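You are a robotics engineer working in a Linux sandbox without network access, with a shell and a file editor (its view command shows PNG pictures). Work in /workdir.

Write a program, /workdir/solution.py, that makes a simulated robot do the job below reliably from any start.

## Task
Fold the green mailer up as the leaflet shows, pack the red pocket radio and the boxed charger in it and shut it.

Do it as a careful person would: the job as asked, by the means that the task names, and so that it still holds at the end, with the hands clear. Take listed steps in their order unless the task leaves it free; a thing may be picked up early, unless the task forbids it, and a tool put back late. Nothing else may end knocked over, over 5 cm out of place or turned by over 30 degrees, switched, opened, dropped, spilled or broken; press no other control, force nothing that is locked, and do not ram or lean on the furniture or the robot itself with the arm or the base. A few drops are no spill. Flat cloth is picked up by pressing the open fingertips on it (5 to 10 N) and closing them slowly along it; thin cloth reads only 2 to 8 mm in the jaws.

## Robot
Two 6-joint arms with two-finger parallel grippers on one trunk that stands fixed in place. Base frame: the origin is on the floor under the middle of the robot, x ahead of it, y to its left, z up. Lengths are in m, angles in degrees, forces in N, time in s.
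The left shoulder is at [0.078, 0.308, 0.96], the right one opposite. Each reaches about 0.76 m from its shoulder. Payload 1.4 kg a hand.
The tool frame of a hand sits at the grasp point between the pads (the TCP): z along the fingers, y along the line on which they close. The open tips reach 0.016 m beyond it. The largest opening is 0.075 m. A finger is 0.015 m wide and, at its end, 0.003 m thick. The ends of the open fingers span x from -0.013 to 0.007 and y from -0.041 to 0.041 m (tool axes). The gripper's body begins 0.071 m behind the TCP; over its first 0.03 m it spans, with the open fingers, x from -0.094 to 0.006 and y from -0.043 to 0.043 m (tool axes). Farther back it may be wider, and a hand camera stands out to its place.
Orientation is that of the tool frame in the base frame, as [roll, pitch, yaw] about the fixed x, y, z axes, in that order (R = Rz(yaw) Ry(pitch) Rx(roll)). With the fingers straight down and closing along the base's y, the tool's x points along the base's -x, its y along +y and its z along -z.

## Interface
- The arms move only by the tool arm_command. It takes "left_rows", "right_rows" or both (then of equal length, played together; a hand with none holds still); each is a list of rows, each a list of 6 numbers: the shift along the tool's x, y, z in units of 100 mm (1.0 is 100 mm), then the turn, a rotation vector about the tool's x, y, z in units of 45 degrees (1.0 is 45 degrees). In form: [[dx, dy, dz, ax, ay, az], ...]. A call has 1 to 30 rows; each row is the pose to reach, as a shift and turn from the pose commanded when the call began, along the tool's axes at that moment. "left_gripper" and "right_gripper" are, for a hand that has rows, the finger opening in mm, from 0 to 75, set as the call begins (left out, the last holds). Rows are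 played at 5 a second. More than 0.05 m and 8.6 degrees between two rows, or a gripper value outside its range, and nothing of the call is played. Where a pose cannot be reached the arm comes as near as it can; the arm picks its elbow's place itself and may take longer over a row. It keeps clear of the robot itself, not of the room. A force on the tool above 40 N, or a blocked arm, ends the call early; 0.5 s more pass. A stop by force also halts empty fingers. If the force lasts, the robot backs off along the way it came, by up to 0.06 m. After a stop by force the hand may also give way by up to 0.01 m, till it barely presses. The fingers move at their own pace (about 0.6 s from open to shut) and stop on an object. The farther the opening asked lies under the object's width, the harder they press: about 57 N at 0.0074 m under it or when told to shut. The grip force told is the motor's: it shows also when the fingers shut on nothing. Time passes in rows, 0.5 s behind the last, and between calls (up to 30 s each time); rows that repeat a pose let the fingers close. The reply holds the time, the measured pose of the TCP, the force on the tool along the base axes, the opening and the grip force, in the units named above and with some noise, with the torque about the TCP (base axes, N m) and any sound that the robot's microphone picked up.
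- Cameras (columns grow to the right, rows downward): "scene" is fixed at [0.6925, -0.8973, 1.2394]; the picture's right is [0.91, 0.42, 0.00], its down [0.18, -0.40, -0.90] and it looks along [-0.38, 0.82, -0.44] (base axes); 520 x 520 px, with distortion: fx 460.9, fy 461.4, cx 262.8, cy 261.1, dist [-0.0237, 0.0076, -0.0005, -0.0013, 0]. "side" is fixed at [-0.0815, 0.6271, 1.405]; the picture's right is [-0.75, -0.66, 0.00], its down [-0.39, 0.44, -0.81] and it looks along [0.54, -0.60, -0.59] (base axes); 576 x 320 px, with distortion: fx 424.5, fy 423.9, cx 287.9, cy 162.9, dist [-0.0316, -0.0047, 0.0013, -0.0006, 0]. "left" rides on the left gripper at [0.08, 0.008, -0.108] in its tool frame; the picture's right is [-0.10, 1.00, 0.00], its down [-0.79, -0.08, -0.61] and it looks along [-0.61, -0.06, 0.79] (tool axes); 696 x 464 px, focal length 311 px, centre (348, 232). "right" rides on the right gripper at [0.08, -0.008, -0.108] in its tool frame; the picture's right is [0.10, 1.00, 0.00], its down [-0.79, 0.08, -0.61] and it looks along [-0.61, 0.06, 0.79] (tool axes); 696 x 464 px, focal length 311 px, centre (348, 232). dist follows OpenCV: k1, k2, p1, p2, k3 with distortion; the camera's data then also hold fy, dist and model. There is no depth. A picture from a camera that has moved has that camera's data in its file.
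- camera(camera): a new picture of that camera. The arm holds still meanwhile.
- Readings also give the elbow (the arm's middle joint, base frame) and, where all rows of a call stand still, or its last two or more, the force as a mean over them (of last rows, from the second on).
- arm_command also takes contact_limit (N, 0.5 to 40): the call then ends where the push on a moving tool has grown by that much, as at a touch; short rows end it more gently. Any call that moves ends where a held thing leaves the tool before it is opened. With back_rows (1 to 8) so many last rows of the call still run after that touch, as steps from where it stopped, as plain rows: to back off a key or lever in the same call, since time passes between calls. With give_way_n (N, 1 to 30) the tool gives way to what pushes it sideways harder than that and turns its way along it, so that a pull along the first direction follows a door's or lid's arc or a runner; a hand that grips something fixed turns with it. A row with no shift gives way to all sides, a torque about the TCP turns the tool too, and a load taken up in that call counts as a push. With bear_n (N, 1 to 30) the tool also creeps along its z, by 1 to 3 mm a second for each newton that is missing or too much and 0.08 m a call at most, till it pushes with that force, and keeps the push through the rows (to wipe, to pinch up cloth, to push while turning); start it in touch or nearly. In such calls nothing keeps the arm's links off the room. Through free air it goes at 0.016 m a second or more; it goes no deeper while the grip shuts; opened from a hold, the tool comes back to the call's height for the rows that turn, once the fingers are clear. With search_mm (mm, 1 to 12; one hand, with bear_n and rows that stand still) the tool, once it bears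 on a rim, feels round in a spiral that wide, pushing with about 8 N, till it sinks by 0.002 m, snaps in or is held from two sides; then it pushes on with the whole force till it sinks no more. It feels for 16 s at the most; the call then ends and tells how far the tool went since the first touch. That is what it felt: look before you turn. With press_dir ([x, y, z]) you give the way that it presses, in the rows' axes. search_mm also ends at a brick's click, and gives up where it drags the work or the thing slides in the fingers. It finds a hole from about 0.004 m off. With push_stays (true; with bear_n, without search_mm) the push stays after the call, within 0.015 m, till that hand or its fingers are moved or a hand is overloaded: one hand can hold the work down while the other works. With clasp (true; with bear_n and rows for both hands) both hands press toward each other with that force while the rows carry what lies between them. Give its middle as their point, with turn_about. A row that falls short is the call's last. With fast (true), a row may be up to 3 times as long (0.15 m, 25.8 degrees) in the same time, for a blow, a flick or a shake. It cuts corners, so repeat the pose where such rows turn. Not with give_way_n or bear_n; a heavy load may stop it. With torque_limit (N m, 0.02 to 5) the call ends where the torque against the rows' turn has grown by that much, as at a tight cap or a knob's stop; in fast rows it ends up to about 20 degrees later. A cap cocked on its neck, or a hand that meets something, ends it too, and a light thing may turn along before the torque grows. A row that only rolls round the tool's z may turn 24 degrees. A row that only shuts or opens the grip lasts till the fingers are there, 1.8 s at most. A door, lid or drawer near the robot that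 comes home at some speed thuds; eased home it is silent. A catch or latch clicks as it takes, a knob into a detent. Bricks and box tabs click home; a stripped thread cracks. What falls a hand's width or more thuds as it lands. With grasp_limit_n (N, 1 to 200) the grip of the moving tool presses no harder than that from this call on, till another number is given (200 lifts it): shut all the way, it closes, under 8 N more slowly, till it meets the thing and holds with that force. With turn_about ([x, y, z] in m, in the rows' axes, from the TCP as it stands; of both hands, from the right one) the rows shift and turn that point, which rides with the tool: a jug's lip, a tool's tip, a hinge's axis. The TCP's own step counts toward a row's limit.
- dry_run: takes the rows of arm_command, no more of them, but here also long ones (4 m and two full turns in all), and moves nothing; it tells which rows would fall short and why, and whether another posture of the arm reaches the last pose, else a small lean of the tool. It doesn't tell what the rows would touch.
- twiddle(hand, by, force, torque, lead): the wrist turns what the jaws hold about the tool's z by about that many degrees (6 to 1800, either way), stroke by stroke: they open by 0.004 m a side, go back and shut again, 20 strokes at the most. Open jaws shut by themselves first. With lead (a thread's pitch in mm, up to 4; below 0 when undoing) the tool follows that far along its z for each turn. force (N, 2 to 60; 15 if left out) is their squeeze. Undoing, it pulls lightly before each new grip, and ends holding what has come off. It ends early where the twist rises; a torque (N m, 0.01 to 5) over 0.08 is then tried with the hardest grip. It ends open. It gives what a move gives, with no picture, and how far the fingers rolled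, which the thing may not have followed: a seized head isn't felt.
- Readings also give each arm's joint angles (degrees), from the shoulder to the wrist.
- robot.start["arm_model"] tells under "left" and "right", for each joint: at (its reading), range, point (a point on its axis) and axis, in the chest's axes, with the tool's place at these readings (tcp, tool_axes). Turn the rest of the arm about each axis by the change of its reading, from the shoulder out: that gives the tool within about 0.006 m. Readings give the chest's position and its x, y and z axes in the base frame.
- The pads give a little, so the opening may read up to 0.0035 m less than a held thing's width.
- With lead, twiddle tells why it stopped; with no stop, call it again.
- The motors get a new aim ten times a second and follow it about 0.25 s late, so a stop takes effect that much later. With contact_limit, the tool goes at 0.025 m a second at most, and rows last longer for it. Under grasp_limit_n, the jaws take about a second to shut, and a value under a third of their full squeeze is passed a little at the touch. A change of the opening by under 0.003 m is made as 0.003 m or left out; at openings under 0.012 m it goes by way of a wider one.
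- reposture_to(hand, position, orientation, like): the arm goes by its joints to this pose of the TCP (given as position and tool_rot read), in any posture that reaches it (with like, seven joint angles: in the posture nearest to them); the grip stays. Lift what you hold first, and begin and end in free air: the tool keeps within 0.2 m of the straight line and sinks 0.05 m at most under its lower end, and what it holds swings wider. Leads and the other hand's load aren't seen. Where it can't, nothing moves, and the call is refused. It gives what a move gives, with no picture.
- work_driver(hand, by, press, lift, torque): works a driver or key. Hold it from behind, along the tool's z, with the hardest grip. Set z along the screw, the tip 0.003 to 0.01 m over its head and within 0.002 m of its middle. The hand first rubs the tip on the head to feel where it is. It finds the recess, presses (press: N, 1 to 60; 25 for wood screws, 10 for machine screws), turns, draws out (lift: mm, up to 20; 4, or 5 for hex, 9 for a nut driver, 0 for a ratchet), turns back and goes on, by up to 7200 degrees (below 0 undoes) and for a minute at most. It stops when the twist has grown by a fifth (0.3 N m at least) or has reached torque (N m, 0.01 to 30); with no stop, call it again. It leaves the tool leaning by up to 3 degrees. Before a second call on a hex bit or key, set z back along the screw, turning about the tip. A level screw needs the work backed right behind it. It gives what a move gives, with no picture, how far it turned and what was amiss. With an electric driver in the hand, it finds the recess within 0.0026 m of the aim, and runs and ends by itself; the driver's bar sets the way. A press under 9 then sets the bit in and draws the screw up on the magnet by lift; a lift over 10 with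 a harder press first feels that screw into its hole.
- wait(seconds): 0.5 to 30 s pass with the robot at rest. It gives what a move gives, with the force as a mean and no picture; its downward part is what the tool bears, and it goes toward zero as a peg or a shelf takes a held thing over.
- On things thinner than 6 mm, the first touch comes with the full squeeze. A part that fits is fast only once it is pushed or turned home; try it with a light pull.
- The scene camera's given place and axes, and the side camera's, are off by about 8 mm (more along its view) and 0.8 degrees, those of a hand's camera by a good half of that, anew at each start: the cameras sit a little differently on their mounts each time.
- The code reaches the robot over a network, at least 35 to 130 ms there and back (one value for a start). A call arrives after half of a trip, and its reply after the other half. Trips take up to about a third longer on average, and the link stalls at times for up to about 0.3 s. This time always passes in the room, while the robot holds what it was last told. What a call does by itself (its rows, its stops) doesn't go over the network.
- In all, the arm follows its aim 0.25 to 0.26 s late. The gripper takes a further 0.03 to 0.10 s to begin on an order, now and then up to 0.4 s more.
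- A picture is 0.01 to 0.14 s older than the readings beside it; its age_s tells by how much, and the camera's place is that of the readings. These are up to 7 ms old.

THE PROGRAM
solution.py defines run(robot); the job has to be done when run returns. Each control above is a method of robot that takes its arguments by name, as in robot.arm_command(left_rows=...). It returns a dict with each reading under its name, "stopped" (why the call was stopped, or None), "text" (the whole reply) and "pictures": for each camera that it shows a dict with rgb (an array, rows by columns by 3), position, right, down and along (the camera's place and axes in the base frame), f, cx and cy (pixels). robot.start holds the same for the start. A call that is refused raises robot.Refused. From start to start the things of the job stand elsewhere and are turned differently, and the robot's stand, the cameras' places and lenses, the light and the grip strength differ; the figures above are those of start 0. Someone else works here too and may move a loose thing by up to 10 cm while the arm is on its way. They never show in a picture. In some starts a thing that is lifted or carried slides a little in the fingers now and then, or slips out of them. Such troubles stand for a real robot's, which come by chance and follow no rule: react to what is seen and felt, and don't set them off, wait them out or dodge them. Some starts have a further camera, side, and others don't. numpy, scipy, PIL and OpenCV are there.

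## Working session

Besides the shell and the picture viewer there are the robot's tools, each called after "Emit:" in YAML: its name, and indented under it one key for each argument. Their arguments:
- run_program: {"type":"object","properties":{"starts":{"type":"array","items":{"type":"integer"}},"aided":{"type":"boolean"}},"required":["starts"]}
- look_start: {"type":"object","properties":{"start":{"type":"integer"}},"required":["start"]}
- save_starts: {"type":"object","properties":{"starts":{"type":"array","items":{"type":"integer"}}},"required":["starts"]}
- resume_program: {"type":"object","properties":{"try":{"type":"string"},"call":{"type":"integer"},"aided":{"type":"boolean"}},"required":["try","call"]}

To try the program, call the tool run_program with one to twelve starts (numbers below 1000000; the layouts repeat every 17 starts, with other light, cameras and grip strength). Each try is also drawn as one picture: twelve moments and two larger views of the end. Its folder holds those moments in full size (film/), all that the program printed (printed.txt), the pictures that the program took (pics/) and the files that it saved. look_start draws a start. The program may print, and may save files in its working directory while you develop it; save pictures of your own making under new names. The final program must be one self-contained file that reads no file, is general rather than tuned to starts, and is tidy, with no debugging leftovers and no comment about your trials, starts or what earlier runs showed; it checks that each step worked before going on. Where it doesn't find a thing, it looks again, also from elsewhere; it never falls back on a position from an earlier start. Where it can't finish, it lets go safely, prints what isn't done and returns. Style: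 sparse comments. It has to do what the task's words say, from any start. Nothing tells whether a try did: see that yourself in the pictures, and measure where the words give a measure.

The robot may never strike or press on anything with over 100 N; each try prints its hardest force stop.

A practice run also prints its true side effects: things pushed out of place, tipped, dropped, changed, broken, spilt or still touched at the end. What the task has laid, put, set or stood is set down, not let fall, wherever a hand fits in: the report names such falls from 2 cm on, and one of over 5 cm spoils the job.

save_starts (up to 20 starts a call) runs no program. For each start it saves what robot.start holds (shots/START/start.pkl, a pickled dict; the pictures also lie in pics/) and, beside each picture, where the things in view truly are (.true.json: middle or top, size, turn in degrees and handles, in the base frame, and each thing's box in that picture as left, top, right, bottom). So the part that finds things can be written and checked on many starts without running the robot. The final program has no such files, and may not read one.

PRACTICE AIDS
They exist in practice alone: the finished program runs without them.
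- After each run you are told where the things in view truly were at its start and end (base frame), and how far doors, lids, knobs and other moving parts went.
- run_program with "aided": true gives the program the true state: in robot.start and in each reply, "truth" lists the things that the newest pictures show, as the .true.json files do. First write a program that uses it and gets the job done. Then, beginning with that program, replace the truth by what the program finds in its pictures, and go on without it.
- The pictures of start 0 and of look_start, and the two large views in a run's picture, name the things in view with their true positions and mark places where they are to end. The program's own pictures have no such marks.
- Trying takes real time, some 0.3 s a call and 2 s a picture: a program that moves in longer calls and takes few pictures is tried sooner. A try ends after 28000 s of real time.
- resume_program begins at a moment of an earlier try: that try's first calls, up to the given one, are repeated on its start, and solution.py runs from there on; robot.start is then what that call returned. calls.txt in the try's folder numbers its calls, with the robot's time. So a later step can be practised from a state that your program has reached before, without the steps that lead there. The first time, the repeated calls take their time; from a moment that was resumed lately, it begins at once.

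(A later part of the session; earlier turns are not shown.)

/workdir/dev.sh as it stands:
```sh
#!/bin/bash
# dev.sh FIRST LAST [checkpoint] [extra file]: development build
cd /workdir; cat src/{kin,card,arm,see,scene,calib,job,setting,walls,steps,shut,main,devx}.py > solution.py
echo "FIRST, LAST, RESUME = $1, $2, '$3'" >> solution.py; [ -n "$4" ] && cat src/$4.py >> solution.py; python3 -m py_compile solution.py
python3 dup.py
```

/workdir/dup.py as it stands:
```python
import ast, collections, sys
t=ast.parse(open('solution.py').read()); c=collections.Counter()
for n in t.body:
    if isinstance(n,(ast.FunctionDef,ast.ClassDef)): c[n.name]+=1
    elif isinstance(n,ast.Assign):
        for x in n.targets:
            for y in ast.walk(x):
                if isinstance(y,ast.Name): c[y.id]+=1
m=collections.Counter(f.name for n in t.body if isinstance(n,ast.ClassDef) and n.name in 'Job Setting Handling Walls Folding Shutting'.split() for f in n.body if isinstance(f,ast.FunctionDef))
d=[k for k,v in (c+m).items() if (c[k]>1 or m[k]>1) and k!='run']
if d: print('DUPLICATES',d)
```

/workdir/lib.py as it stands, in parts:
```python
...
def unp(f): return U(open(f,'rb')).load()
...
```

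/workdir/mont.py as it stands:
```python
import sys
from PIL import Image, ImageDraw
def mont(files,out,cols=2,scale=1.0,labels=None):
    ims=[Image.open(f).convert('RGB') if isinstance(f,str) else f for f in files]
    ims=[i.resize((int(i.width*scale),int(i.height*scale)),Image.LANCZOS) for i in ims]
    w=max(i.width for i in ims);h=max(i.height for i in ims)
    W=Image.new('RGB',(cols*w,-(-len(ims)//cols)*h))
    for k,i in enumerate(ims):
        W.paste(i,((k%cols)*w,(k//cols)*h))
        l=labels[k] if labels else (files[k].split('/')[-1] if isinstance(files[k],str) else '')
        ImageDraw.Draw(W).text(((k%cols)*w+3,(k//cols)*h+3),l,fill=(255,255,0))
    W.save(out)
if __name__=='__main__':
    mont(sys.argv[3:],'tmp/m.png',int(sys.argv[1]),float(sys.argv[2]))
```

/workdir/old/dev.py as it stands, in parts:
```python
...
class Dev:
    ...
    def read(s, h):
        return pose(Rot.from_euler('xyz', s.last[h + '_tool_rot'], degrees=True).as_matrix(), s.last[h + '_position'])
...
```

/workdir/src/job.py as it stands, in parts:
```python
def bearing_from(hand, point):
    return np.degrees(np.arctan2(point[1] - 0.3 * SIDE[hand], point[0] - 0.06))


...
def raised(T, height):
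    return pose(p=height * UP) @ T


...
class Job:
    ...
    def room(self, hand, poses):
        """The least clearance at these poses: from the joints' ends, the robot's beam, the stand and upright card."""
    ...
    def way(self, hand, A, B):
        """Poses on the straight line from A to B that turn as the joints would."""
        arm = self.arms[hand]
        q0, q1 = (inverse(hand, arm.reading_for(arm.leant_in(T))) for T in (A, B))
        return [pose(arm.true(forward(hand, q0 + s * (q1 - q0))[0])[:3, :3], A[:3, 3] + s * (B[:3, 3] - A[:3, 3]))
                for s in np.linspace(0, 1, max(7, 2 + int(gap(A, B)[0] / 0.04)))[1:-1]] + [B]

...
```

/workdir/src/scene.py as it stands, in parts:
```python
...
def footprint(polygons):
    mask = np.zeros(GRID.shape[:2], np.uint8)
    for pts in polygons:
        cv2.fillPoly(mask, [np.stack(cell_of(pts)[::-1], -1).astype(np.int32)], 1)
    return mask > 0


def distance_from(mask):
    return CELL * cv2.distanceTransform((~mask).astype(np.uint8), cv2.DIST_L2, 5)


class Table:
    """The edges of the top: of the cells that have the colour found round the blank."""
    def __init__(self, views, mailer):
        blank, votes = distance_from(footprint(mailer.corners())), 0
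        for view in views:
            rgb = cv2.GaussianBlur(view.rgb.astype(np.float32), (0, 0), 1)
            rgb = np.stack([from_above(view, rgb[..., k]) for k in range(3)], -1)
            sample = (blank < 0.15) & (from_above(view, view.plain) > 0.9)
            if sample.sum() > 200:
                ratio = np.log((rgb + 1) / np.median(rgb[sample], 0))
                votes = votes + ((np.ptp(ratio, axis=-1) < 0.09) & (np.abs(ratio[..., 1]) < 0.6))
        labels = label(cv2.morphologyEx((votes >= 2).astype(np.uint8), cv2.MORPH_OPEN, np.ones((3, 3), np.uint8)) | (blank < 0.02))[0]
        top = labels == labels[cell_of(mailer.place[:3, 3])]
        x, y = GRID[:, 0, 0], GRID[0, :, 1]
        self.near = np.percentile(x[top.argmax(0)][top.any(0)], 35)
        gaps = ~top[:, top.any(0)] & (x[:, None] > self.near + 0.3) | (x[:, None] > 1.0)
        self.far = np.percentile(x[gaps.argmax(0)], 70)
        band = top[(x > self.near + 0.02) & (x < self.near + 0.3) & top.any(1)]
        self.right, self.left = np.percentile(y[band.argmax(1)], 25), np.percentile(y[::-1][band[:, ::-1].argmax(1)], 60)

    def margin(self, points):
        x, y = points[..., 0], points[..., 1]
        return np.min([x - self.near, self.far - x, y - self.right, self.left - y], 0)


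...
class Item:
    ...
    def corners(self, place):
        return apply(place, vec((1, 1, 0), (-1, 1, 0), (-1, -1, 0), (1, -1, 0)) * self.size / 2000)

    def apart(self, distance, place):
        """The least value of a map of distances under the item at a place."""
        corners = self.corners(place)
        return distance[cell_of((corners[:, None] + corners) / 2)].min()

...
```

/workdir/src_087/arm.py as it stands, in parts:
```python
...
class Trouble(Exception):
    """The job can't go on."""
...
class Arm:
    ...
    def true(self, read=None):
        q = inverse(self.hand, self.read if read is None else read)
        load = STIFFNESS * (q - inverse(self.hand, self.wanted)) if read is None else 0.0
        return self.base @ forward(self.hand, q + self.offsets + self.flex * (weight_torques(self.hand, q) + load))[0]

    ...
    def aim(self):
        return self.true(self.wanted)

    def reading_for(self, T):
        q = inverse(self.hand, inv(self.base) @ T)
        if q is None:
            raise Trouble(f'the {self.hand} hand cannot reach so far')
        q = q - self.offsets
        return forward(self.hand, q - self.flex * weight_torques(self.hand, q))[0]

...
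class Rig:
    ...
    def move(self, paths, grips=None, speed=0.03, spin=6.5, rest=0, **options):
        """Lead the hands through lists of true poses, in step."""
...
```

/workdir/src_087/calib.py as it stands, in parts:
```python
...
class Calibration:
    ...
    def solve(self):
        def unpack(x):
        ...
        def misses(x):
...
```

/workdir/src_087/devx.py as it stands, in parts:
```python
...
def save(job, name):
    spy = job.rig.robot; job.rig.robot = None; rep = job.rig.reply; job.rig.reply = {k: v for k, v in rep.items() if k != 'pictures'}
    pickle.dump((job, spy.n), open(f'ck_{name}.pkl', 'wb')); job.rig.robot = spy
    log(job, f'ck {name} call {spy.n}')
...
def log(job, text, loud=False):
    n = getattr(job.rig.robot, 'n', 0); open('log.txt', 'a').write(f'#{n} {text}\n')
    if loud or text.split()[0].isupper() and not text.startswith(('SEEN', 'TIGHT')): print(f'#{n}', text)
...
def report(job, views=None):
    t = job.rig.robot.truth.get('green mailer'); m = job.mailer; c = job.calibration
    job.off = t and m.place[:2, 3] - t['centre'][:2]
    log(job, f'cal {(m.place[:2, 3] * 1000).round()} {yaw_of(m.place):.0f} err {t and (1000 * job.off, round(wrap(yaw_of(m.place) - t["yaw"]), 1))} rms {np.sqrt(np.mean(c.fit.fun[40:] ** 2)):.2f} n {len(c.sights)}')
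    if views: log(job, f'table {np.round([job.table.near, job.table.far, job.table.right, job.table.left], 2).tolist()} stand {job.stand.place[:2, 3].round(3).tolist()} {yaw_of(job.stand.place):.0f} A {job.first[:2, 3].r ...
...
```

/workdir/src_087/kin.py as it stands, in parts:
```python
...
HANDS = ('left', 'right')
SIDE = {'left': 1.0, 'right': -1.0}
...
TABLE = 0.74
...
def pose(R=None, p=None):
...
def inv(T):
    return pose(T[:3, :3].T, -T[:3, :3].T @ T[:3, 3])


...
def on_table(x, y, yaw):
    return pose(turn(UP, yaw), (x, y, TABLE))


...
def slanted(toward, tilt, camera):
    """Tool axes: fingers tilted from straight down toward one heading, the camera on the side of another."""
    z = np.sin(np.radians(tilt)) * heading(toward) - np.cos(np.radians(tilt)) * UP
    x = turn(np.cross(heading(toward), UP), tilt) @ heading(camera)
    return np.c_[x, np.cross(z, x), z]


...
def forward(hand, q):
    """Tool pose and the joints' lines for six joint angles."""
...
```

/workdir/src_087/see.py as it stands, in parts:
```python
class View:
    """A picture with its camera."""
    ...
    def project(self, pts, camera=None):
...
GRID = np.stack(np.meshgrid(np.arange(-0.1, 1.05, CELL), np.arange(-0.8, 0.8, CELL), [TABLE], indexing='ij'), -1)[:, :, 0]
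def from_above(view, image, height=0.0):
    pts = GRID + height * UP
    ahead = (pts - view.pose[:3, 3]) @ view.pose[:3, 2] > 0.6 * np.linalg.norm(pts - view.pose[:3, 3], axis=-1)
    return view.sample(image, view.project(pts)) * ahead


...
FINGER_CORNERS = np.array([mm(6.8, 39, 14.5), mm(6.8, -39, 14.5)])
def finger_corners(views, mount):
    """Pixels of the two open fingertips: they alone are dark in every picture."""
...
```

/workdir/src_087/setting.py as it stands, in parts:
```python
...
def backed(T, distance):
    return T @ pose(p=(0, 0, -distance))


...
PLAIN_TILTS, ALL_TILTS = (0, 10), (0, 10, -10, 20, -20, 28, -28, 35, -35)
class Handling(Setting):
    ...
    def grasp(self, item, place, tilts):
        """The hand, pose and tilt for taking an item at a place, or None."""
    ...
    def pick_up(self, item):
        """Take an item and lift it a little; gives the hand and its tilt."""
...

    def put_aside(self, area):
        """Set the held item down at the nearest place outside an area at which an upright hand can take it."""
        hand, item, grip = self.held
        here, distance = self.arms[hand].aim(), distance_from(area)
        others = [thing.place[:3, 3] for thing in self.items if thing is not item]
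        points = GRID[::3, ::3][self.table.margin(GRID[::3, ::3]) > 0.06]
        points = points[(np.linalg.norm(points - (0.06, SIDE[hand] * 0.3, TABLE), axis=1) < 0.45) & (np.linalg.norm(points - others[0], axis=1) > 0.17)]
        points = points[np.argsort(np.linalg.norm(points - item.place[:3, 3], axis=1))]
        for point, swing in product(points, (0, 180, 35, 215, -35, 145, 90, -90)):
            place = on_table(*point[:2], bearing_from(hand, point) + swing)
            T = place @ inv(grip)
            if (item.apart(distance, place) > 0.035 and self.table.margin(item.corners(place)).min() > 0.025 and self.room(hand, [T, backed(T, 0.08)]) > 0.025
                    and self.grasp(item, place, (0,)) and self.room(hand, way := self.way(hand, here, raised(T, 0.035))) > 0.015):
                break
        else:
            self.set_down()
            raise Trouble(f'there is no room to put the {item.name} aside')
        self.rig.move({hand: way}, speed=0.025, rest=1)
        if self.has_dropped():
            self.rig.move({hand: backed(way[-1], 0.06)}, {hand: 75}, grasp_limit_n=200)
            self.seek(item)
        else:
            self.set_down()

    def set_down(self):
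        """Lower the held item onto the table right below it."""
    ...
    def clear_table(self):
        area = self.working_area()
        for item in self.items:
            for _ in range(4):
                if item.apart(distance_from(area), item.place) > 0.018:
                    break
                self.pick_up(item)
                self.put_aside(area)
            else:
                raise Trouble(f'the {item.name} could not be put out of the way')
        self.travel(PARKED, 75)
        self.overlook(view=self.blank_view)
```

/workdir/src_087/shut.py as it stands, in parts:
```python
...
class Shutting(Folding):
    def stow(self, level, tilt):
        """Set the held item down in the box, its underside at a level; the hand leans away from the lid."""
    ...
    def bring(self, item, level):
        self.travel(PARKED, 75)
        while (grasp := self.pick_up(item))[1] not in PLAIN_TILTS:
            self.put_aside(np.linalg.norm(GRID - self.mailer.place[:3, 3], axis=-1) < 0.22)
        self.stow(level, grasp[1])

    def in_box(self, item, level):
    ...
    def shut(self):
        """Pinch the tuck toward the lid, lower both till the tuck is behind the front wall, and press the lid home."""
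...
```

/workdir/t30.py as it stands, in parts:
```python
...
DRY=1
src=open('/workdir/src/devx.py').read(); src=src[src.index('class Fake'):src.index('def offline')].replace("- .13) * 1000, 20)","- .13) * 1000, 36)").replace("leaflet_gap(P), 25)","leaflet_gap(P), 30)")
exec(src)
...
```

```bash
cd /workdir && for r in runs/08[17]_*; do echo "$(basename $r | cut -c1-3,10-) rms $(grep ' cal ' $r/log.txt | sed 's/.*rms //; s/ n /\//' | tr '\n' ' ') drag $(grep ' drag l' $r/trace.txt | sed -n '1p;5p' | grep -o 'tip\[[^]]*\]' | awk -F', ' '{printf "%d ",$3-743}') pinL $(grep 'pin<[bfp].* l n' $r/trace.txt | grep -v unpin | grep -o 'tip\[[^]]*\]' | awk -F', ' '$3+0<760{printf "%d ",$3-743}') pinR $(grep 'pin<[bfp].* r n' $r/trace.txt | grep -v unpin | grep -o 'tip\[[^]]*\]' | awk -F', ' '$3+0<760{printf "%d ",$3-743}')"; done; cat src/calib.py | sed -n '9,$p'
```

```text
08135 rms 0.79/10 0.93/16  drag  pinL 2 1 1 1 1 1  pinR 3 2 1 1 1 2 0 
08137 rms 0.68/10 0.76/16  drag  pinL 1 0 0 0 0 -1  pinR 4 2 1 2 2 2 2 
08138 rms 0.83/10 0.92/16  drag  pinL 3 2 2 1 2 1  pinR 1 0 -1 1 0 1 0 
08139 rms 0.82/10 0.90/16  drag  pinL 2 2 0 1 1 1  pinR 2 0 -1 1 1 1 0 
08140 rms 0.76/10 0.83/16  drag  pinL 3 2 1 1  pinR 3 5 3 2 1 2 2 1 1 
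08141 rms 0.75/10 0.78/16  drag  pinL 2 0 0 0 0 0  pinR 1 0 -1 1 0 0 0 
08143 rms 0.99/10 0.98/16  drag  pinL 3 2 2 2 2 1  pinR 2 1 0 2 2 1 1 
08144 rms 0.93/10 0.90/16  drag  pinL -1 -1 -2 -1 -1 -1  pinR 3 2 0 3 2 2 2 
08145 rms 0.68/10 0.79/16  drag  pinL 2 1 1 1 1 0  pinR 2 1 0 0 1 1 0 
08146 rms 1.03/10 1.05/16  drag  pinL 4 3 2 3 3 2  pinR 1 0 0 1 1 1 1 
08149 rms 0.91/10 0.93/16  drag  pinL 3 2 2 1 2 2  pinR 1 0 -1 0 0 1 0 
08150 rms 0.73/10 0.94/16  drag  pinL 0 -1 0 -1 0 -1  pinR 3 2 2 0 0 -1 0 
08740 rms 0.72/10 0.85/16  drag  pinL 2 0 1 1 1 0  pinR 3 2 1 1 2 2 2 
08743 rms 1.05/10 1.01/16  drag  pinL 2 1 1 2 2 1  pinR 2 1 0 2 1 1 1 
08745 rms 0.68/10 0.73/16  drag  pinL 2 0 1 1 1 1  pinR 2 1 0 0 1 1 0 
08747 rms 0.84/10 0.87/16  drag  pinL 2 1 0 1 0 1  pinR 3 2 1 2 0 2 1 
08749 rms 0.93/10 0.95/16  drag  pinL 2 2 2 2 1 1  pinR 1 0 -1 0 0 0 0 
08750 rms 0.76/10 0.93/16  drag  pinL 0 -1 0 0 0 0  pinR 3 3 1 1 1 0 -1 
08751 rms 0.59/10 0.75/16  drag  pinL 2 1 1 1 1 1  pinR 2 1 1 1 0 1 1 
08752 rms 5.75/10 5.17/16  drag  pinL 3  pinR -10 -10 -7 
08753 rms 0.66/10 0.80/16  drag  pinL 3 2 2 2 2 2  pinR 3 6 3 2 1 2 1 1 1 
08759 rms 0.83/10 0.94/16  drag  pinL 2 0 1 1 0 1  pinR 4 3 2 3 3 3 1 
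08761 rms 0.86/10 0.96/16  drag  pinL 0 -1 -1 -1 -1 -1  pinR 1 0 -1 0 1 1 0 
08765 rms 0.91/10 0.88/16  drag  pinL 3 1 1 1 2 2  pinR 3 2 1 3 2 2 0 
PARKED = {hand: pose(slanted(0, 10, 180), (0.27, 0.43 * SIDE[hand], 0.93)) for hand in HANDS}


def viewing(target, R, distance):
    """Tool pose whose camera has the target just beyond the fingertips."""
    return pose(R, target - R @ (distance * unit((-0.48, 0, 0.87)) + CAMERA))


def aloft(T):
    """Whether the hand is well above the near part of the table and clear of the robot's beam."""
    x, _, z = apply(T, HAND_HULL).T
    return z.min() > TABLE + 0.08 and np.all((x > 0.16) | (z > 0.98)) and np.all(x < 0.37 + 0.6 * (z - TABLE))


def varied_views(arm, target, count, known):
    """Safe poses that show the target, with joint angles as unlike each other and the known ones as can be."""
    rng, s, pool = np.random.default_rng(len(known)), SIDE[arm.hand], []
    for _ in range(1500):
        R = slanted(s * rng.uniform(-170, 60), rng.uniform(0, 55), 180 + s * rng.uniform(-140, 50))
        T = viewing(target + rng.uniform(-0.05, 0.05, 3) * (1, 1, 0), R, rng.uniform(0.24, 0.42))
        if (R @ unit((-0.48, 0, 0.87)))[2] < -0.68 and s * apply(T, HAND_HULL)[:, 1].min() > -0.3 and aloft(T) \
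                and margin(arm.hand, T) > 6:
            pool.append((inverse(arm.hand, T), T))
    chosen, known, last = [], list(known) or [inverse(arm.hand, PARKED[arm.hand])], PARKED[arm.hand]
    while pool and len(chosen) < count:
        spread = [min(np.linalg.norm((q - k) * (1.5, 1.5, 1.5, 1, 1, 0.6)) for k in known) for q, _ in pool]
        q, T = pool.pop(int(np.argmax(spread)))
        way = [blend(A, T, t) for A in (last, PARKED[arm.hand]) for t in np.linspace(0.1, 0.9, 7)]
        if all(aloft(W) and margin(arm.hand, W) > 2 for W in way):
            chosen.append(T)
            known.append(q)
            last = T
    return chosen


class Calibration:
    """Finds the arms' and hand cameras' errors from pictures of the flat blank."""
    DOUBT = vec(1.2, 1, 1, 3, 3, 3, 0.3, 0.6, 0.05, 8, 4, 2.5, 0.5, 0.5, 0.5, 4, 4, 4, 0.1, 0.1)

    def __init__(self, rig):
        self.rig, self.places, self.sights, self.corners = rig, [], [], {}
        self.errors = np.zeros((2, len(self.DOUBT)))
        self.views = []

    def survey(self, place, count):
        """Take pictures of the blank where it lies now; gives its exact place, or None if it was moved meanwhile."""
        self.rig.move(PARKED, speed=0.042, spin=7.5, rest=2)
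        before, earlier = self.rig.look('scene'), len(self.sights)
        self.places.append(place)
        self.views = []
        for hand, arm in self.rig.arms.items():
            known = [s[1] for s in self.sights if s[0] == hand]
            good = 0
            for T in varied_views(arm, apply(place, mm(0, 50, 0)), 2 * count + 2, known):
                self.rig.move({hand: T}, {hand: 75}, speed=0.042, spin=7.5, rest=2)
                good += self.add(self.rig.look(hand))
                if good == count:
                    break
            self.rig.move({hand: PARKED[hand]}, speed=0.042, spin=7.5, rest=2)
            if good + len(known) < 3:
                raise Trouble(f'the {hand} camera did not get a clear view of the blank')
        if green_has_moved(before, self.rig.look('scene')):
            del self.sights[earlier:], self.places[-1]
            return None
        for hand, arm in self.rig.arms.items():
            if hand not in self.corners or self.corners[hand][1] is None:
                own = [v for v in self.views if v.camera == hand]
                self.corners[hand] = (own[0], finger_corners(own, arm.stated_mount))
        self.solve()
        for view in self.views:
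            self.rig.locate(view)
        return self.places[-1]

    def add(self, view):
        self.views.append(view)
        place = self.places[-1]
        weights = register(view, Mailer(place))
        if weights is None:
            place = find_blank([view])[0]
            weights = register(view, Mailer(place))
        if weights is None:
            return False
        q = inverse(view.camera, view.tool)
        self.sights.append((view.camera, q, weight_torques(view.camera, q), len(self.places) - 1,
                            inv(view.pose) @ place, weights))
        return True

    def solve(self):
        def unpack(x):
            errors = x[:self.errors.size].reshape(2, -1)
            moved = [P @ nudge((0, 0, d[0], d[1], d[2], 0)) for P, d in zip(self.places, x[errors.size:].reshape(-1, 3))]
            for arm, e in zip(self.rig.arms.values(), errors):
                shoulder = pose(p=joint_lines(arm.hand)[0][0])
                arm.offsets, arm.base = e[:6], shoulder @ nudge(e[6:12]) @ inv(shoulder)
                arm.mount = arm.stated_mount @ nudge(e[12:18])
                arm.flex = FLEX + vec(0, 0, 0, e[18], e[19], 0)
            return errors, moved

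        def misses(x):
            errors, places = unpack(x)
            out = [(errors / self.DOUBT).ravel()]
            for hand, q, torques, epoch, seen, weights in self.sights:
                arm = self.rig.arms[hand]
                D = seen @ inv(places[epoch]) @ arm.base @ forward(hand, q + arm.offsets + arm.flex * torques)[0] @ arm.mount
                out.append(weights @ np.r_[np.degrees(cv2.Rodrigues(D[:3, :3])[0].ravel()), 1000 * D[:3, 3]])
            for hand, (view, uv) in self.corners.items():
                if uv is not None:
                    out.append((view.project(FINGER_CORNERS, self.rig.arms[hand].mount) - uv).ravel() / 0.4)
            return np.concatenate(out)

        x = np.r_[self.errors.ravel(), np.zeros(3 * len(self.places))]
        x = least_squares(misses, x, max_nfev=6).x
        self.fit = least_squares(misses, x, loss='soft_l1', f_scale=2.0, max_nfev=8)
        self.errors, self.places = unpack(self.fit.x)
```

```bash
cd /workdir && cat > t62.py <<'E'
from lib import *
job,n=unp(f'runs/{sys.argv[1]}/ck_1.pkl'); c=job.calibration; r=c.fit.fun
print('prior',r[:40].reshape(2,-1).round(1))
k=40
for s in c.sights:
    m=len(s[5]); print(s[0],r[k:k+m].round(1)); k+=m
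print('corners',r[k:].round(1))
im=Image.new('RGB',(1392,464))
for i,(h,(v,uv)) in enumerate(c.corners.items()):
    a=v.rgb.copy()
    if uv is not None:
        for u in uv: cv2.circle(a,(int(u[0]),int(u[1])),4,(255,0,0),1)
    for u in v.project(FINGER_CORNERS,job.arms[h].mount): cv2.circle(a,(int(u[0]),int(u[1])),2,(0,255,255),1)
    im.paste(Image.fromarray(a),(696*i,0))
im.save('tmp/m.png')
E
python3 t62.py 087_start52; sed -n '/^def register/,/^def green_has/p;/^def finger_corners/,/^def /p' src/see.py src/scene.py | head -90
```

```text
prior [[-0.5 -1.1  0.8 -0.3 -0.4  0.1  1.1 -0.   0.  -0.6  0.6 -0.2  0.7  0.  -0.3 -0.1 -0.9  0.4 -0.9  0.2]
 [ 1.3  2.   0.3 -1.3  0.3 -1.5  0.5 -3.   0.  -0.1  0.7 -1.4 -0.1 -6.   9.3  3.8  0.5 -4.1 -3.9 -0.6]]
left [-1.  -1.2  1.  -0.8  0.2 -0.4]
left [ 0.6  0.   0.   0.3 -2.2 -0.1]
left [-0.1  1.  -0.7 -1.6  0.9  0.1]
left [-0.5 -0.2  0.2  0.7  1.7  0.7]
left [ 0.5  0.3 -0.5  0.5 -0.5  1. ]
right [ 5.1  5.1 -0.2  4.5 -5.3 -0.7]
right [ 0.2  1.7 -3.   1.8  0.4 -1.7]
right [-3.6 -4.2 -0.4  1.3  0.8 -1.5]
right [-8.6  4.1  4.3  6.9  4.5 -1.9]
right [ 1.9 -0.2  0.4 -1.5 -5.3 -4. ]
corners [-0.6 -0.   0.6  0.1 42.9  1.2 -0.1 -1.4]
def register(view, mailer, reaches=(40, 25, 15, 8, 5, 3, 3)):
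    """Move the view's camera till the mailer fits the picture; gives the weights of that pose, or None."""
    start = view.pose
    for reach in reaches:
        edges = view.edges(mailer, reach)
        if len(edges.uv) < 60:
            break
        pts = edges.points(mailer.frames())
        fit = least_squares(lambda x: np.r_[edges.misses(pts, view.pose @ nudge(x[:6])) + x[6], reach * x[6] / 2],
                            np.zeros(7), loss='cauchy', f_scale=max(0.7, reach / 6), x_scale=[1, 1, 1, 4, 4, 4, 1], ftol=1e-4)
        view.pose = view.pose @ nudge(fit.x[:6])
    else:
        if np.sum(np.abs(fit.fun) < 1) > 100 and np.median(np.abs(fit.fun)) < 0.7:
            spread = 2.5 * np.linalg.inv(fit.jac.T @ fit.jac)[:6, :6] + np.diag(vec(0.08, 0.08, 0.08, 0.3, 0.3, 0.3) ** 2)
            return np.linalg.cholesky(np.linalg.inv(spread)).T
    view.pose = start
    return None


FINGER_CORNERS = np.array([mm(6.8, 39, 14.5), mm(6.8, -39, 14.5)])


def finger_corners(views, mount):
def finger_corners(views, mount):
    """Pixels of the two open fingertips: they alone are dark in every picture."""
    """Pixels of the two open fingertips: they alone are dark in every picture."""
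    bright = cv2.GaussianBlur(np.max([v.rgb[..., 1] for v in views], 0).astype(np.float32), (0, 0), 0.6)
    bright = cv2.GaussianBlur(np.max([v.rgb[..., 1] for v in views], 0).astype(np.float32), (0, 0), 0.6)
    found = []
    found = []
    for u, v in np.round(views[0].project(FINGER_CORNERS, mount)).astype(int):
    for u, v in np.round(views[0].project(FINGER_CORNERS, mount)).astype(int):
        patch = cv2.resize(bright[v - 35:v + 55, u - 45:u + 45], None, fx=4, fy=4, interpolation=cv2.INTER_CUBIC)
        patch = cv2.resize(bright[v - 35:v + 55, u - 45:u + 45], None, fx=4, fy=4, interpolation=cv2.INTER_CUBIC)
        finger, behind = np.percentile(patch[-60:], 12), np.percentile(patch[:140], 25)
        finger, behind = np.percentile(patch[-60:], 12), np.percentile(patch[:140], 25)
        _, labels = cv2.connectedComponents((patch < (finger + behind) / 2).astype(np.uint8))
        _, labels = cv2.connectedComponents((patch < (finger + behind) / 2).astype(np.uint8))
        bottom = labels[-1][labels[-1] > 0]
        bottom = labels[-1][labels[-1] > 0]
        if not len(bottom):
        if not len(bottom):
            return None
            return None
        rows, cols = np.nonzero(labels == np.bincount(bottom).argmax())
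        rows, cols = np.nonzero(labels == np.bincount(bottom).argmax())
        top, middle = rows.min(), cols[rows < rows.min() + 7].mean()
        top, middle = rows.min(), cols[rows < rows.min() + 7].mean()
        if top < 20:
        if top < 20:
            return None
            return None
        found.append([u - 45 + (middle + 0.5) / 4 - 0.5, v - 35 + top / 4 - 0.5])
        found.append([u - 45 + (middle + 0.5) / 4 - 0.5, v - 35 + top / 4 - 0.5])
    return np.array(found)
    return np.array(found)




def refine(mailer, views, doubts, reaches=(12, 8, 5, 3, 3)):
def refine(mailer, views, doubts, reaches=(12, 8, 5, 3, 3)):
    """Fit the mailer's place, and the creases whose doubt in degrees is given, to the pictures' edges."""
    def misses(x):
        frames = mailer.varied(x, doubts).frames()
        px = np.concatenate([e.misses(e.points(frames)) for e in found]) / max(1.0, reach / 5)
        return np.r_[np.sign(px) * np.sqrt(np.log1p(px * px)), 2 * x / spread]

    x, spread = np.zeros(3 + len(doubts)), vec(6, 15, 15, *np.minimum(list(doubts.values()), 8))
    for reach in reaches:
        found = [view.edges(mailer.varied(x, doubts), reach) for view in views]
        x = least_squares(misses, x, ftol=1e-3, max_nfev=12).x
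    return mailer.varied(x, doubts)


class Sighting:
    """The green card and the bare table in some pictures, but for some polygons."""
    SCALE = 2

    def __init__(self, views, mailer, ignored):
        self.maps = []
        for view in views:
            outside = 1 - view.painted(ignored, self.SCALE)
            green, plain = (image[::self.SCALE, ::self.SCALE] * outside for image in (view.green, view.plain))
            labels = label(green)[0]
            near = cv2.dilate(view.painted(mailer.corners(), self.SCALE), np.ones((15, 15), np.uint8)) > 0
            card = np.isin(labels, labels[near & (labels > 0)])
            self.maps.append((view, card, cv2.erode(plain.astype(np.uint8), np.ones((3, 3), np.uint8)) - card.astype(np.float32)))
        self.area = sum(card.sum() for _, card, _ in self.maps)
```

View /workdir/tmp/m.png

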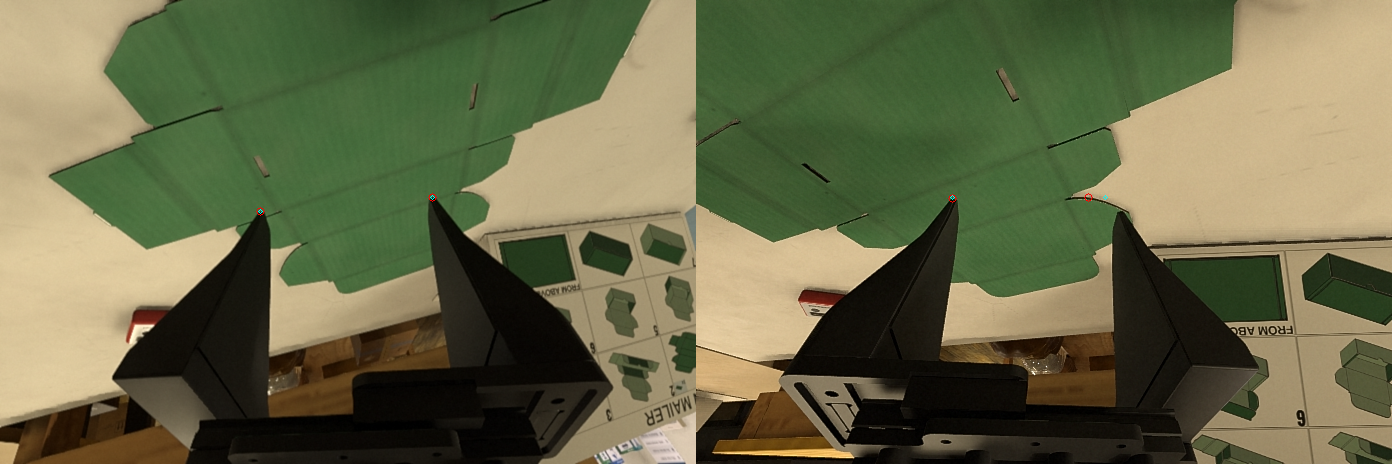

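```bash
cd /workdir && cat > t63.py <<'E'
from lib import *
def fc2(views,mount):
    vs=[]
    for v in views:
        w=View.__new__(View); w.__dict__=dict(v.__dict__); g=v.rgb[...,1].astype(np.float32); w.rgb=np.dstack([g]*3)+2*np.maximum(0,g-v.rgb[...,0])[...,None]; vs.append(w)
    return finger_corners(vs,mount)
for r in sorted(glob.glob('runs/08[17]_*')):
    views,m=unp(r+'/views.pkl'); job,n=unp(r+'/ck_1.pkl'); o=[]
    for h in HANDS:
        a=job.arms[h]; own=[v for v in views if v.camera==h]; ref=own[0].project(FINGER_CORNERS,a.mount)
        for f,V in ((finger_corners,own[4:]),(fc2,own[4:]),(finger_corners,own),(fc2,own)):
            uv=f(V,a.stated_mount); o.append('None' if uv is None else f'{np.abs(uv-ref).max():.1f}')
        o.append('|')
    print(r[5:],' '.join(o))
E
python3 t63.py
```

```text
081_start35 0.4 0.2 0.5 0.5 | 0.4 0.6 0.5 0.6 |
081_start37 0.6 0.6 0.6 0.6 | 0.2 0.2 0.2 0.2 |
081_start38 0.7 0.6 0.6 0.6 | 0.3 0.7 0.7 0.7 |
081_start39 0.4 0.4 0.4 0.4 | 0.5 0.5 0.7 0.7 |
081_start40 0.3 0.7 0.7 0.7 | 0.3 0.2 0.2 0.2 |
081_start41 0.4 0.4 0.2 0.3 | 0.2 0.5 0.7 0.7 |
081_start43 0.5 0.6 0.7 0.7 | 0.7 0.6 0.6 0.6 |
081_start44 0.5 0.4 0.4 0.3 | 0.8 0.7 0.7 0.7 |
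081_start45 0.3 0.1 0.3 0.3 | 0.4 0.2 0.2 0.1 |
081_start46 0.8 0.8 0.8 0.8 | 0.2 0.2 0.2 0.2 |
081_start49 1.5 1.6 1.6 1.6 | 0.7 1.0 1.0 1.1 |
081_start50 0.4 0.4 0.1 0.2 | 0.4 0.2 0.2 0.2 |
087_start40 0.3 0.7 0.7 0.7 | 0.3 0.2 0.2 0.2 |
087_start43 0.6 0.6 0.7 0.6 | 0.7 0.7 0.6 0.7 |
087_start45 0.4 0.2 0.4 0.3 | 0.4 0.4 0.4 0.2 |
087_start47 0.5 0.5 0.4 0.5 | 0.6 0.5 0.5 0.5 |
087_start49 1.4 1.5 1.5 1.5 | 0.7 1.2 1.2 1.2 |
087_start50 0.3 0.2 0.2 0.2 | 0.2 0.2 0.2 0.2 |
087_start51 0.2 0.2 0.3 0.2 | 0.1 0.3 0.3 0.3 |
087_start52 0.3 0.7 0.5 0.5 | 17.2 15.2 15.2 15.2 |
087_start53 0.6 0.6 0.6 0.6 | 0.3 0.3 0.2 0.4 |
087_start59 0.3 0.3 0.4 0.4 | 0.4 0.4 0.4 0.4 |
087_start61 0.4 1.9 1.9 2.1 | 0.5 0.3 0.3 0.4 |
087_start65 0.4 0.5 0.7 0.6 | 0.8 1.0 1.0 1.0 |
```

```bash
cd /workdir && python3 - <<'E'
s=open('src/see.py').read()
s=s.replace('''    """Pixels of the two open fingertips: they alone are dark in every picture."""
    bright = cv2.GaussianBlur(np.max([v.rgb[..., 1] for v in views], 0).astype(np.float32), (0, 0), 0.6)
''','''    """Pixels of the two open fingertips: they alone are neither bright nor green in any picture."""
    r, g = (np.array([v.rgb[..., k] for v in views], np.float32) for k in (0, 1))
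    bright = cv2.GaussianBlur(np.maximum(g, 3 * g - 2 * r).max(0), (0, 0), 0.6)
''')
open('src/see.py','w').write(s)
s=open('src/calib.py').read()
s=s.replace('''            if hand not in self.corners or self.corners[hand][1] is None:
                own = [v for v in self.views if v.camera == hand]
                self.corners[hand] = (own[0], finger_corners(own, arm.stated_mount))
''','''            own = [v for v in self.views if v.camera == hand]
            if hand not in self.corners and (uv := finger_corners(own, arm.stated_mount)) is not None:
                self.corners[hand] = own[0], uv
''')
old=s[s.index("        def misses(x):"):]
new='''        def misses(x):
            errors, places = unpack(x)
            out = []
            for hand, q, torques, epoch, seen, weights in self.sights:
                arm = self.rig.arms[hand]
                D = seen @ inv(places[epoch]) @ arm.base @ forward(hand, q + arm.offsets + arm.flex * torques)[0] @ arm.mount
                out.append(weights @ np.r_[np.degrees(cv2.Rodrigues(D[:3, :3])[0].ravel()), 1000 * D[:3, 3]])
            for hand, (view, uv) in self.corners.items():
                out.append((view.project(FINGER_CORNERS, self.rig.arms[hand].mount) - uv).ravel() / 0.4)
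            return [(errors / self.DOUBT).ravel(), *out]

        x = np.r_[self.errors.ravel(), np.zeros(3 * len(self.places))]
        for options in ({'max_nfev': 6}, {'max_nfev': 8, 'loss': 'soft_l1', 'f_scale': 2.0}):
            x = least_squares(lambda x: np.concatenate(misses(x)), x, **options).x
        sizes = [np.abs(miss).max() for miss in misses(x)[1:]]
        self.residual = np.concatenate(misses(x))  #D
        if max(sizes) < 8:
            self.errors, self.places = unpack(x)
            return
        worst = int(np.argmax(sizes))
        print('OUTLIER', worst, len(self.sights), max(sizes))  #D
        if worst < len(self.sights):
            del self.sights[worst]
        else:
            del self.corners[list(self.corners)[worst - len(self.sights)]]
        self.solve()
'''
s=s.replace(old,new).replace("    def solve(self):\n","    def solve(self):\n        \"\"\"Fit the errors, leaving out any measurement that is at odds with the rest.\"\"\"\n")
open('src/calib.py','w').write(s)
s=open('src/devx.py').read()
s=s.replace("c.fit.fun[40:]","c.residual[40:]")
open('src/devx.py','w').write(s)
s=open('src/setting.py').read()
old=s[s.index("    def put_aside("):s.index("        self.rig.move({hand: way}, speed=0.025, rest=1)")]
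new='''    def free_places(self, hand, item, area):
        """Places outside an area that the hand reaches: nearest first, and first those for an upright hand."""
        distance, points = distance_from(area), GRID[::3, ::3][self.table.margin(GRID[::3, ::3]) > 0.06]
        for thing in self.items:
            points = points[(np.linalg.norm(points - thing.place[:3, 3], axis=1) > 0.17) | (thing is item)]
        points = points[np.argsort(np.linalg.norm(points - item.place[:3, 3], axis=1))]
        for (reach, tilts), point, swing in product(((0.45, (0,)), (0.58, ALL_TILTS)), points, (0, 180, 35, 215, -35, 145, 90, -90)):
            if np.linalg.norm(point - (0.06, SIDE[hand] * 0.3, TABLE)) < reach:
                place = on_table(*point[:2], bearing_from(hand, point) + swing)
                if item.apart(distance, place) > 0.035 and self.table.margin(item.corners(place)).min() > 0.025 and self.grasp(item, place, tilts):
                    yield place

    def put_aside(self, area):
        """Set the held item down outside an area."""
        hand, item, grip = self.held
        here = self.arms[hand].aim()
        for place in self.free_places(hand, item, area):
            T = place @ inv(grip)
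            if self.room(hand, [T, backed(T, 0.08)]) > 0.025 and self.room(hand, way := self.way(hand, here, raised(T, 0.035))) > 0.015:
                break
        else:
            self.set_down()
            raise Trouble(f'there is no room to put the {item.name} aside')
'''
s=s.replace(old,new)
open('src/setting.py','w').write(s)
s=open('src/shut.py').read()
s=s.replace('''        while (grasp := self.pick_up(item))[1] not in PLAIN_TILTS:
            self.put_aside(np.linalg.norm(GRID - self.mailer.place[:3, 3], axis=-1) < 0.22)
        self.stow(level, grasp[1])
''','''        for _ in range(4):
            if (tilt := self.pick_up(item)[1]) in PLAIN_TILTS:
                return self.stow(level, tilt)
            self.put_aside(np.linalg.norm(GRID - self.mailer.place[:3, 3], axis=-1) < 0.22)
''')
open('src/shut.py','w').write(s)
E
cat > t64.py <<'E'
from lib import *
for r in sys.argv[1:]:
    job,n=unp(f'runs/{r}/ck_1.pkl'); c=job.calibration; old={h:(a.offsets.copy(),a.mount.copy()) for h,a in job.arms.items()}
    P=pose(slanted(0,20,180),(0.38,-0.05,0.76)); rd={h:a.reading_for(P) for h,a in job.arms.items()}
    c.errors[:]=0; c.solve(); print(r,np.sqrt(np.mean(c.residual[40:]**2)),np.abs(c.residual[40:]).max(),[1000*(a.true(rd[h])[:3,3]-P[:3,3]) for h,a in job.arms.items()])
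E
python3 t64.py 087_start52 087_start49 087_start43 081_start46; python3 reh2.py x 31 23 17 | grep -v drag | cut -c1-150
```

```text
OUTLIER 11 10 41.18242966391705
087_start52 0.6240523944100892 1.8865679718650545 [array([ 9.87, -3.29,  0.06]), array([ 2.86, -1.78, 14.24])]
087_start49 0.9292985529602047 3.6076105102620204 [array([-0.03,  0.03, -0.02]), array([-0.04, -0.04, -0.02])]
087_start43 1.0475973345811687 3.0408315065851843 [array([-0.03,  0.04, -0.02]), array([-0.04, -0.03, -0.02])]
081_start46 1.0250947846201335 2.5512645673043046 [array([-0.03,  0.03, -0.02]), array([-0.04, -0.04, -0.02])]
START 31 A [335. -35.] W -0.04 stand [425.47 248.07]
  pick radio ('right', 0) [ 329. -261.] 49
TROUBLE there is no room to put the radio aside
START 23 A [390. -35.] W -0.04 stand [646.93 138.04]
  pick charger ('left', 0) [511. 251.] 159
  parked [(array([ 703., -307.]), -6), (array([499.92, 369.99]), -171)] 1
  placed 4 31
START 17 A [380. -35.] W -0.16 stand [551.49  78.79]
  pick radio ('right', 10) [ 547. -313.] 49
  pick charger ('left', 0) [362. 160.] -160
  parked [(array([ 484.91, -439.97]), 17), (array([364.92, 369.98]), -167)] 2
  placed 4 40
```

```bash
cd /workdir && cat > t65.py <<'E'
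from lib import *
ims=[]
def votes_of(views,mailer):
    blank, votes = distance_from(footprint(mailer.corners())), 0; acc=0; cnt=0
    for view in views:
        rgb = cv2.GaussianBlur(view.rgb.astype(np.float32), (0, 0), 1)
        rgb = np.stack([from_above(view, rgb[..., k]) for k in range(3)], -1)
        sample = (blank < 0.15) & (from_above(view, view.plain) > 0.9)
        if sample.sum() > 200:
            ratio = np.log((rgb + 1) / np.median(rgb[sample], 0))
            votes = votes + ((np.ptp(ratio, axis=-1) < 0.09) & (np.abs(ratio[..., 1]) < 0.6))
        acc=np.maximum(acc,rgb)
    return votes,acc
j=unp('runs/065_start31/ck_seen.pkl')[0]; L=[(j.views+j.cal.views,j.mailer)]+[unp(f'runs/{r}/views.pkl') for r in ('087_start65','080_start48','087_start59')]
rows=[]
for V,m in L:
    t=Table(V,m); print(len(V),np.round([t.near,t.far,t.right,t.left],2)); v,a=votes_of(V,m)
    rows.append(np.hstack([np.dstack([np.minimum(255,v*60)]*3),a])[::-1,::-1].astype(np.uint8))
im=Image.fromarray(np.vstack(rows)); print(im.size); im.save('tmp/m.png')
E
python3 t65.py
```

```text
18 [ 0.18  0.72 -0.43  0.67]
18 [ 0.18  0.74 -0.57  0.67]
18 [ 0.18  0.74 -0.8   0.67]
18 [ 0.15  0.7  -0.79  0.73]
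(640, 924)
```

View /workdir/tmp/m.png

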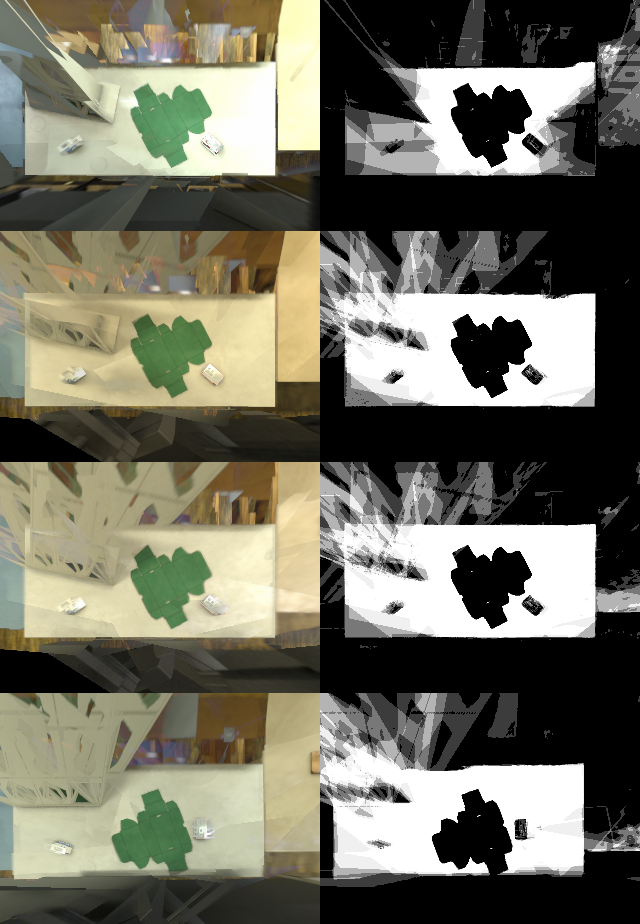

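```bash
cd /workdir && python3 - <<'E'
s=open('src/scene.py').read()
s=s.replace("self.right, self.left = np.percentile(y[band.argmax(1)], 25), np.percentile(y[::-1][band[:, ::-1].argmax(1)], 60)","self.right, self.left = np.percentile(y[band.argmax(1)], 60), np.percentile(y[::-1][band[:, ::-1].argmax(1)], 50)")
open('src/scene.py','w').write(s)
E
cat > t66.py <<'E'
from lib import *
for r in sorted(glob.glob(sys.argv[1])):
    if os.path.exists(r+'/views.pkl'):
        V,m=unp(r+'/views.pkl'); t=Table(V,m); print(r[5:8]+r[14:],np.round([t.right,t.left,t.left-t.right],2),end='; ')
E
python3 t66.py 'runs/08[07]_*' > tmp/a.txt & python3 t66.py 'runs/081_*' > tmp/b.txt; wait; cat tmp/a.txt tmp/b.txt
```

```text
08035 [-0.62  0.63  1.25]; 08036 [-0.72  0.53  1.25]; 08039 [-0.72  0.53  1.25]; 08040 [-0.66  0.58  1.24]; 08041 [-0.8   0.57  1.37]; 08042 [-0.52  0.73  1.25]; 08044 [-0.72  0.53  1.25]; 08048 [-0.58  0.67  1.25]; 08740 [-0.66  0.58  1.25]; 08743 [-0.57  0.68  1.25]; 08745 [-0.62  0.62  1.24]; 08747 [-0.67  0.58  1.25]; 08749 [-0.68  0.57  1.25]; 08750 [-0.56  0.68  1.25]; 08751 [-0.72  0.53  1.25]; 08752 [-0.61  0.64  1.25]; 08753 [-0.72  0.52  1.25]; 08759 [-0.52  0.73  1.25]; 08761 [-0.72  0.53  1.25]; 08765 [-0.57  0.67  1.25]; 08135 [-0.62  0.63  1.25]; 08137 [-0.62  0.63  1.25]; 08138 [-0.58  0.67  1.25]; 08139 [-0.72  0.53  1.25]; 08140 [-0.66  0.58  1.24]; 08141 [-0.8   0.57  1.37]; 08143 [-0.57  0.68  1.25]; 08144 [-0.72  0.53  1.25]; 08145 [-0.62  0.62  1.24]; 08146 [-0.72  0.53  1.25]; 08149 [-0.68  0.57  1.25]; 08150 [-0.56  0.69  1.25]; 
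```

```bash
cd /workdir && ./dev.sh 0 9 && rm -rf src_088 && cp -r src src_088
```

```text
(no output)
```

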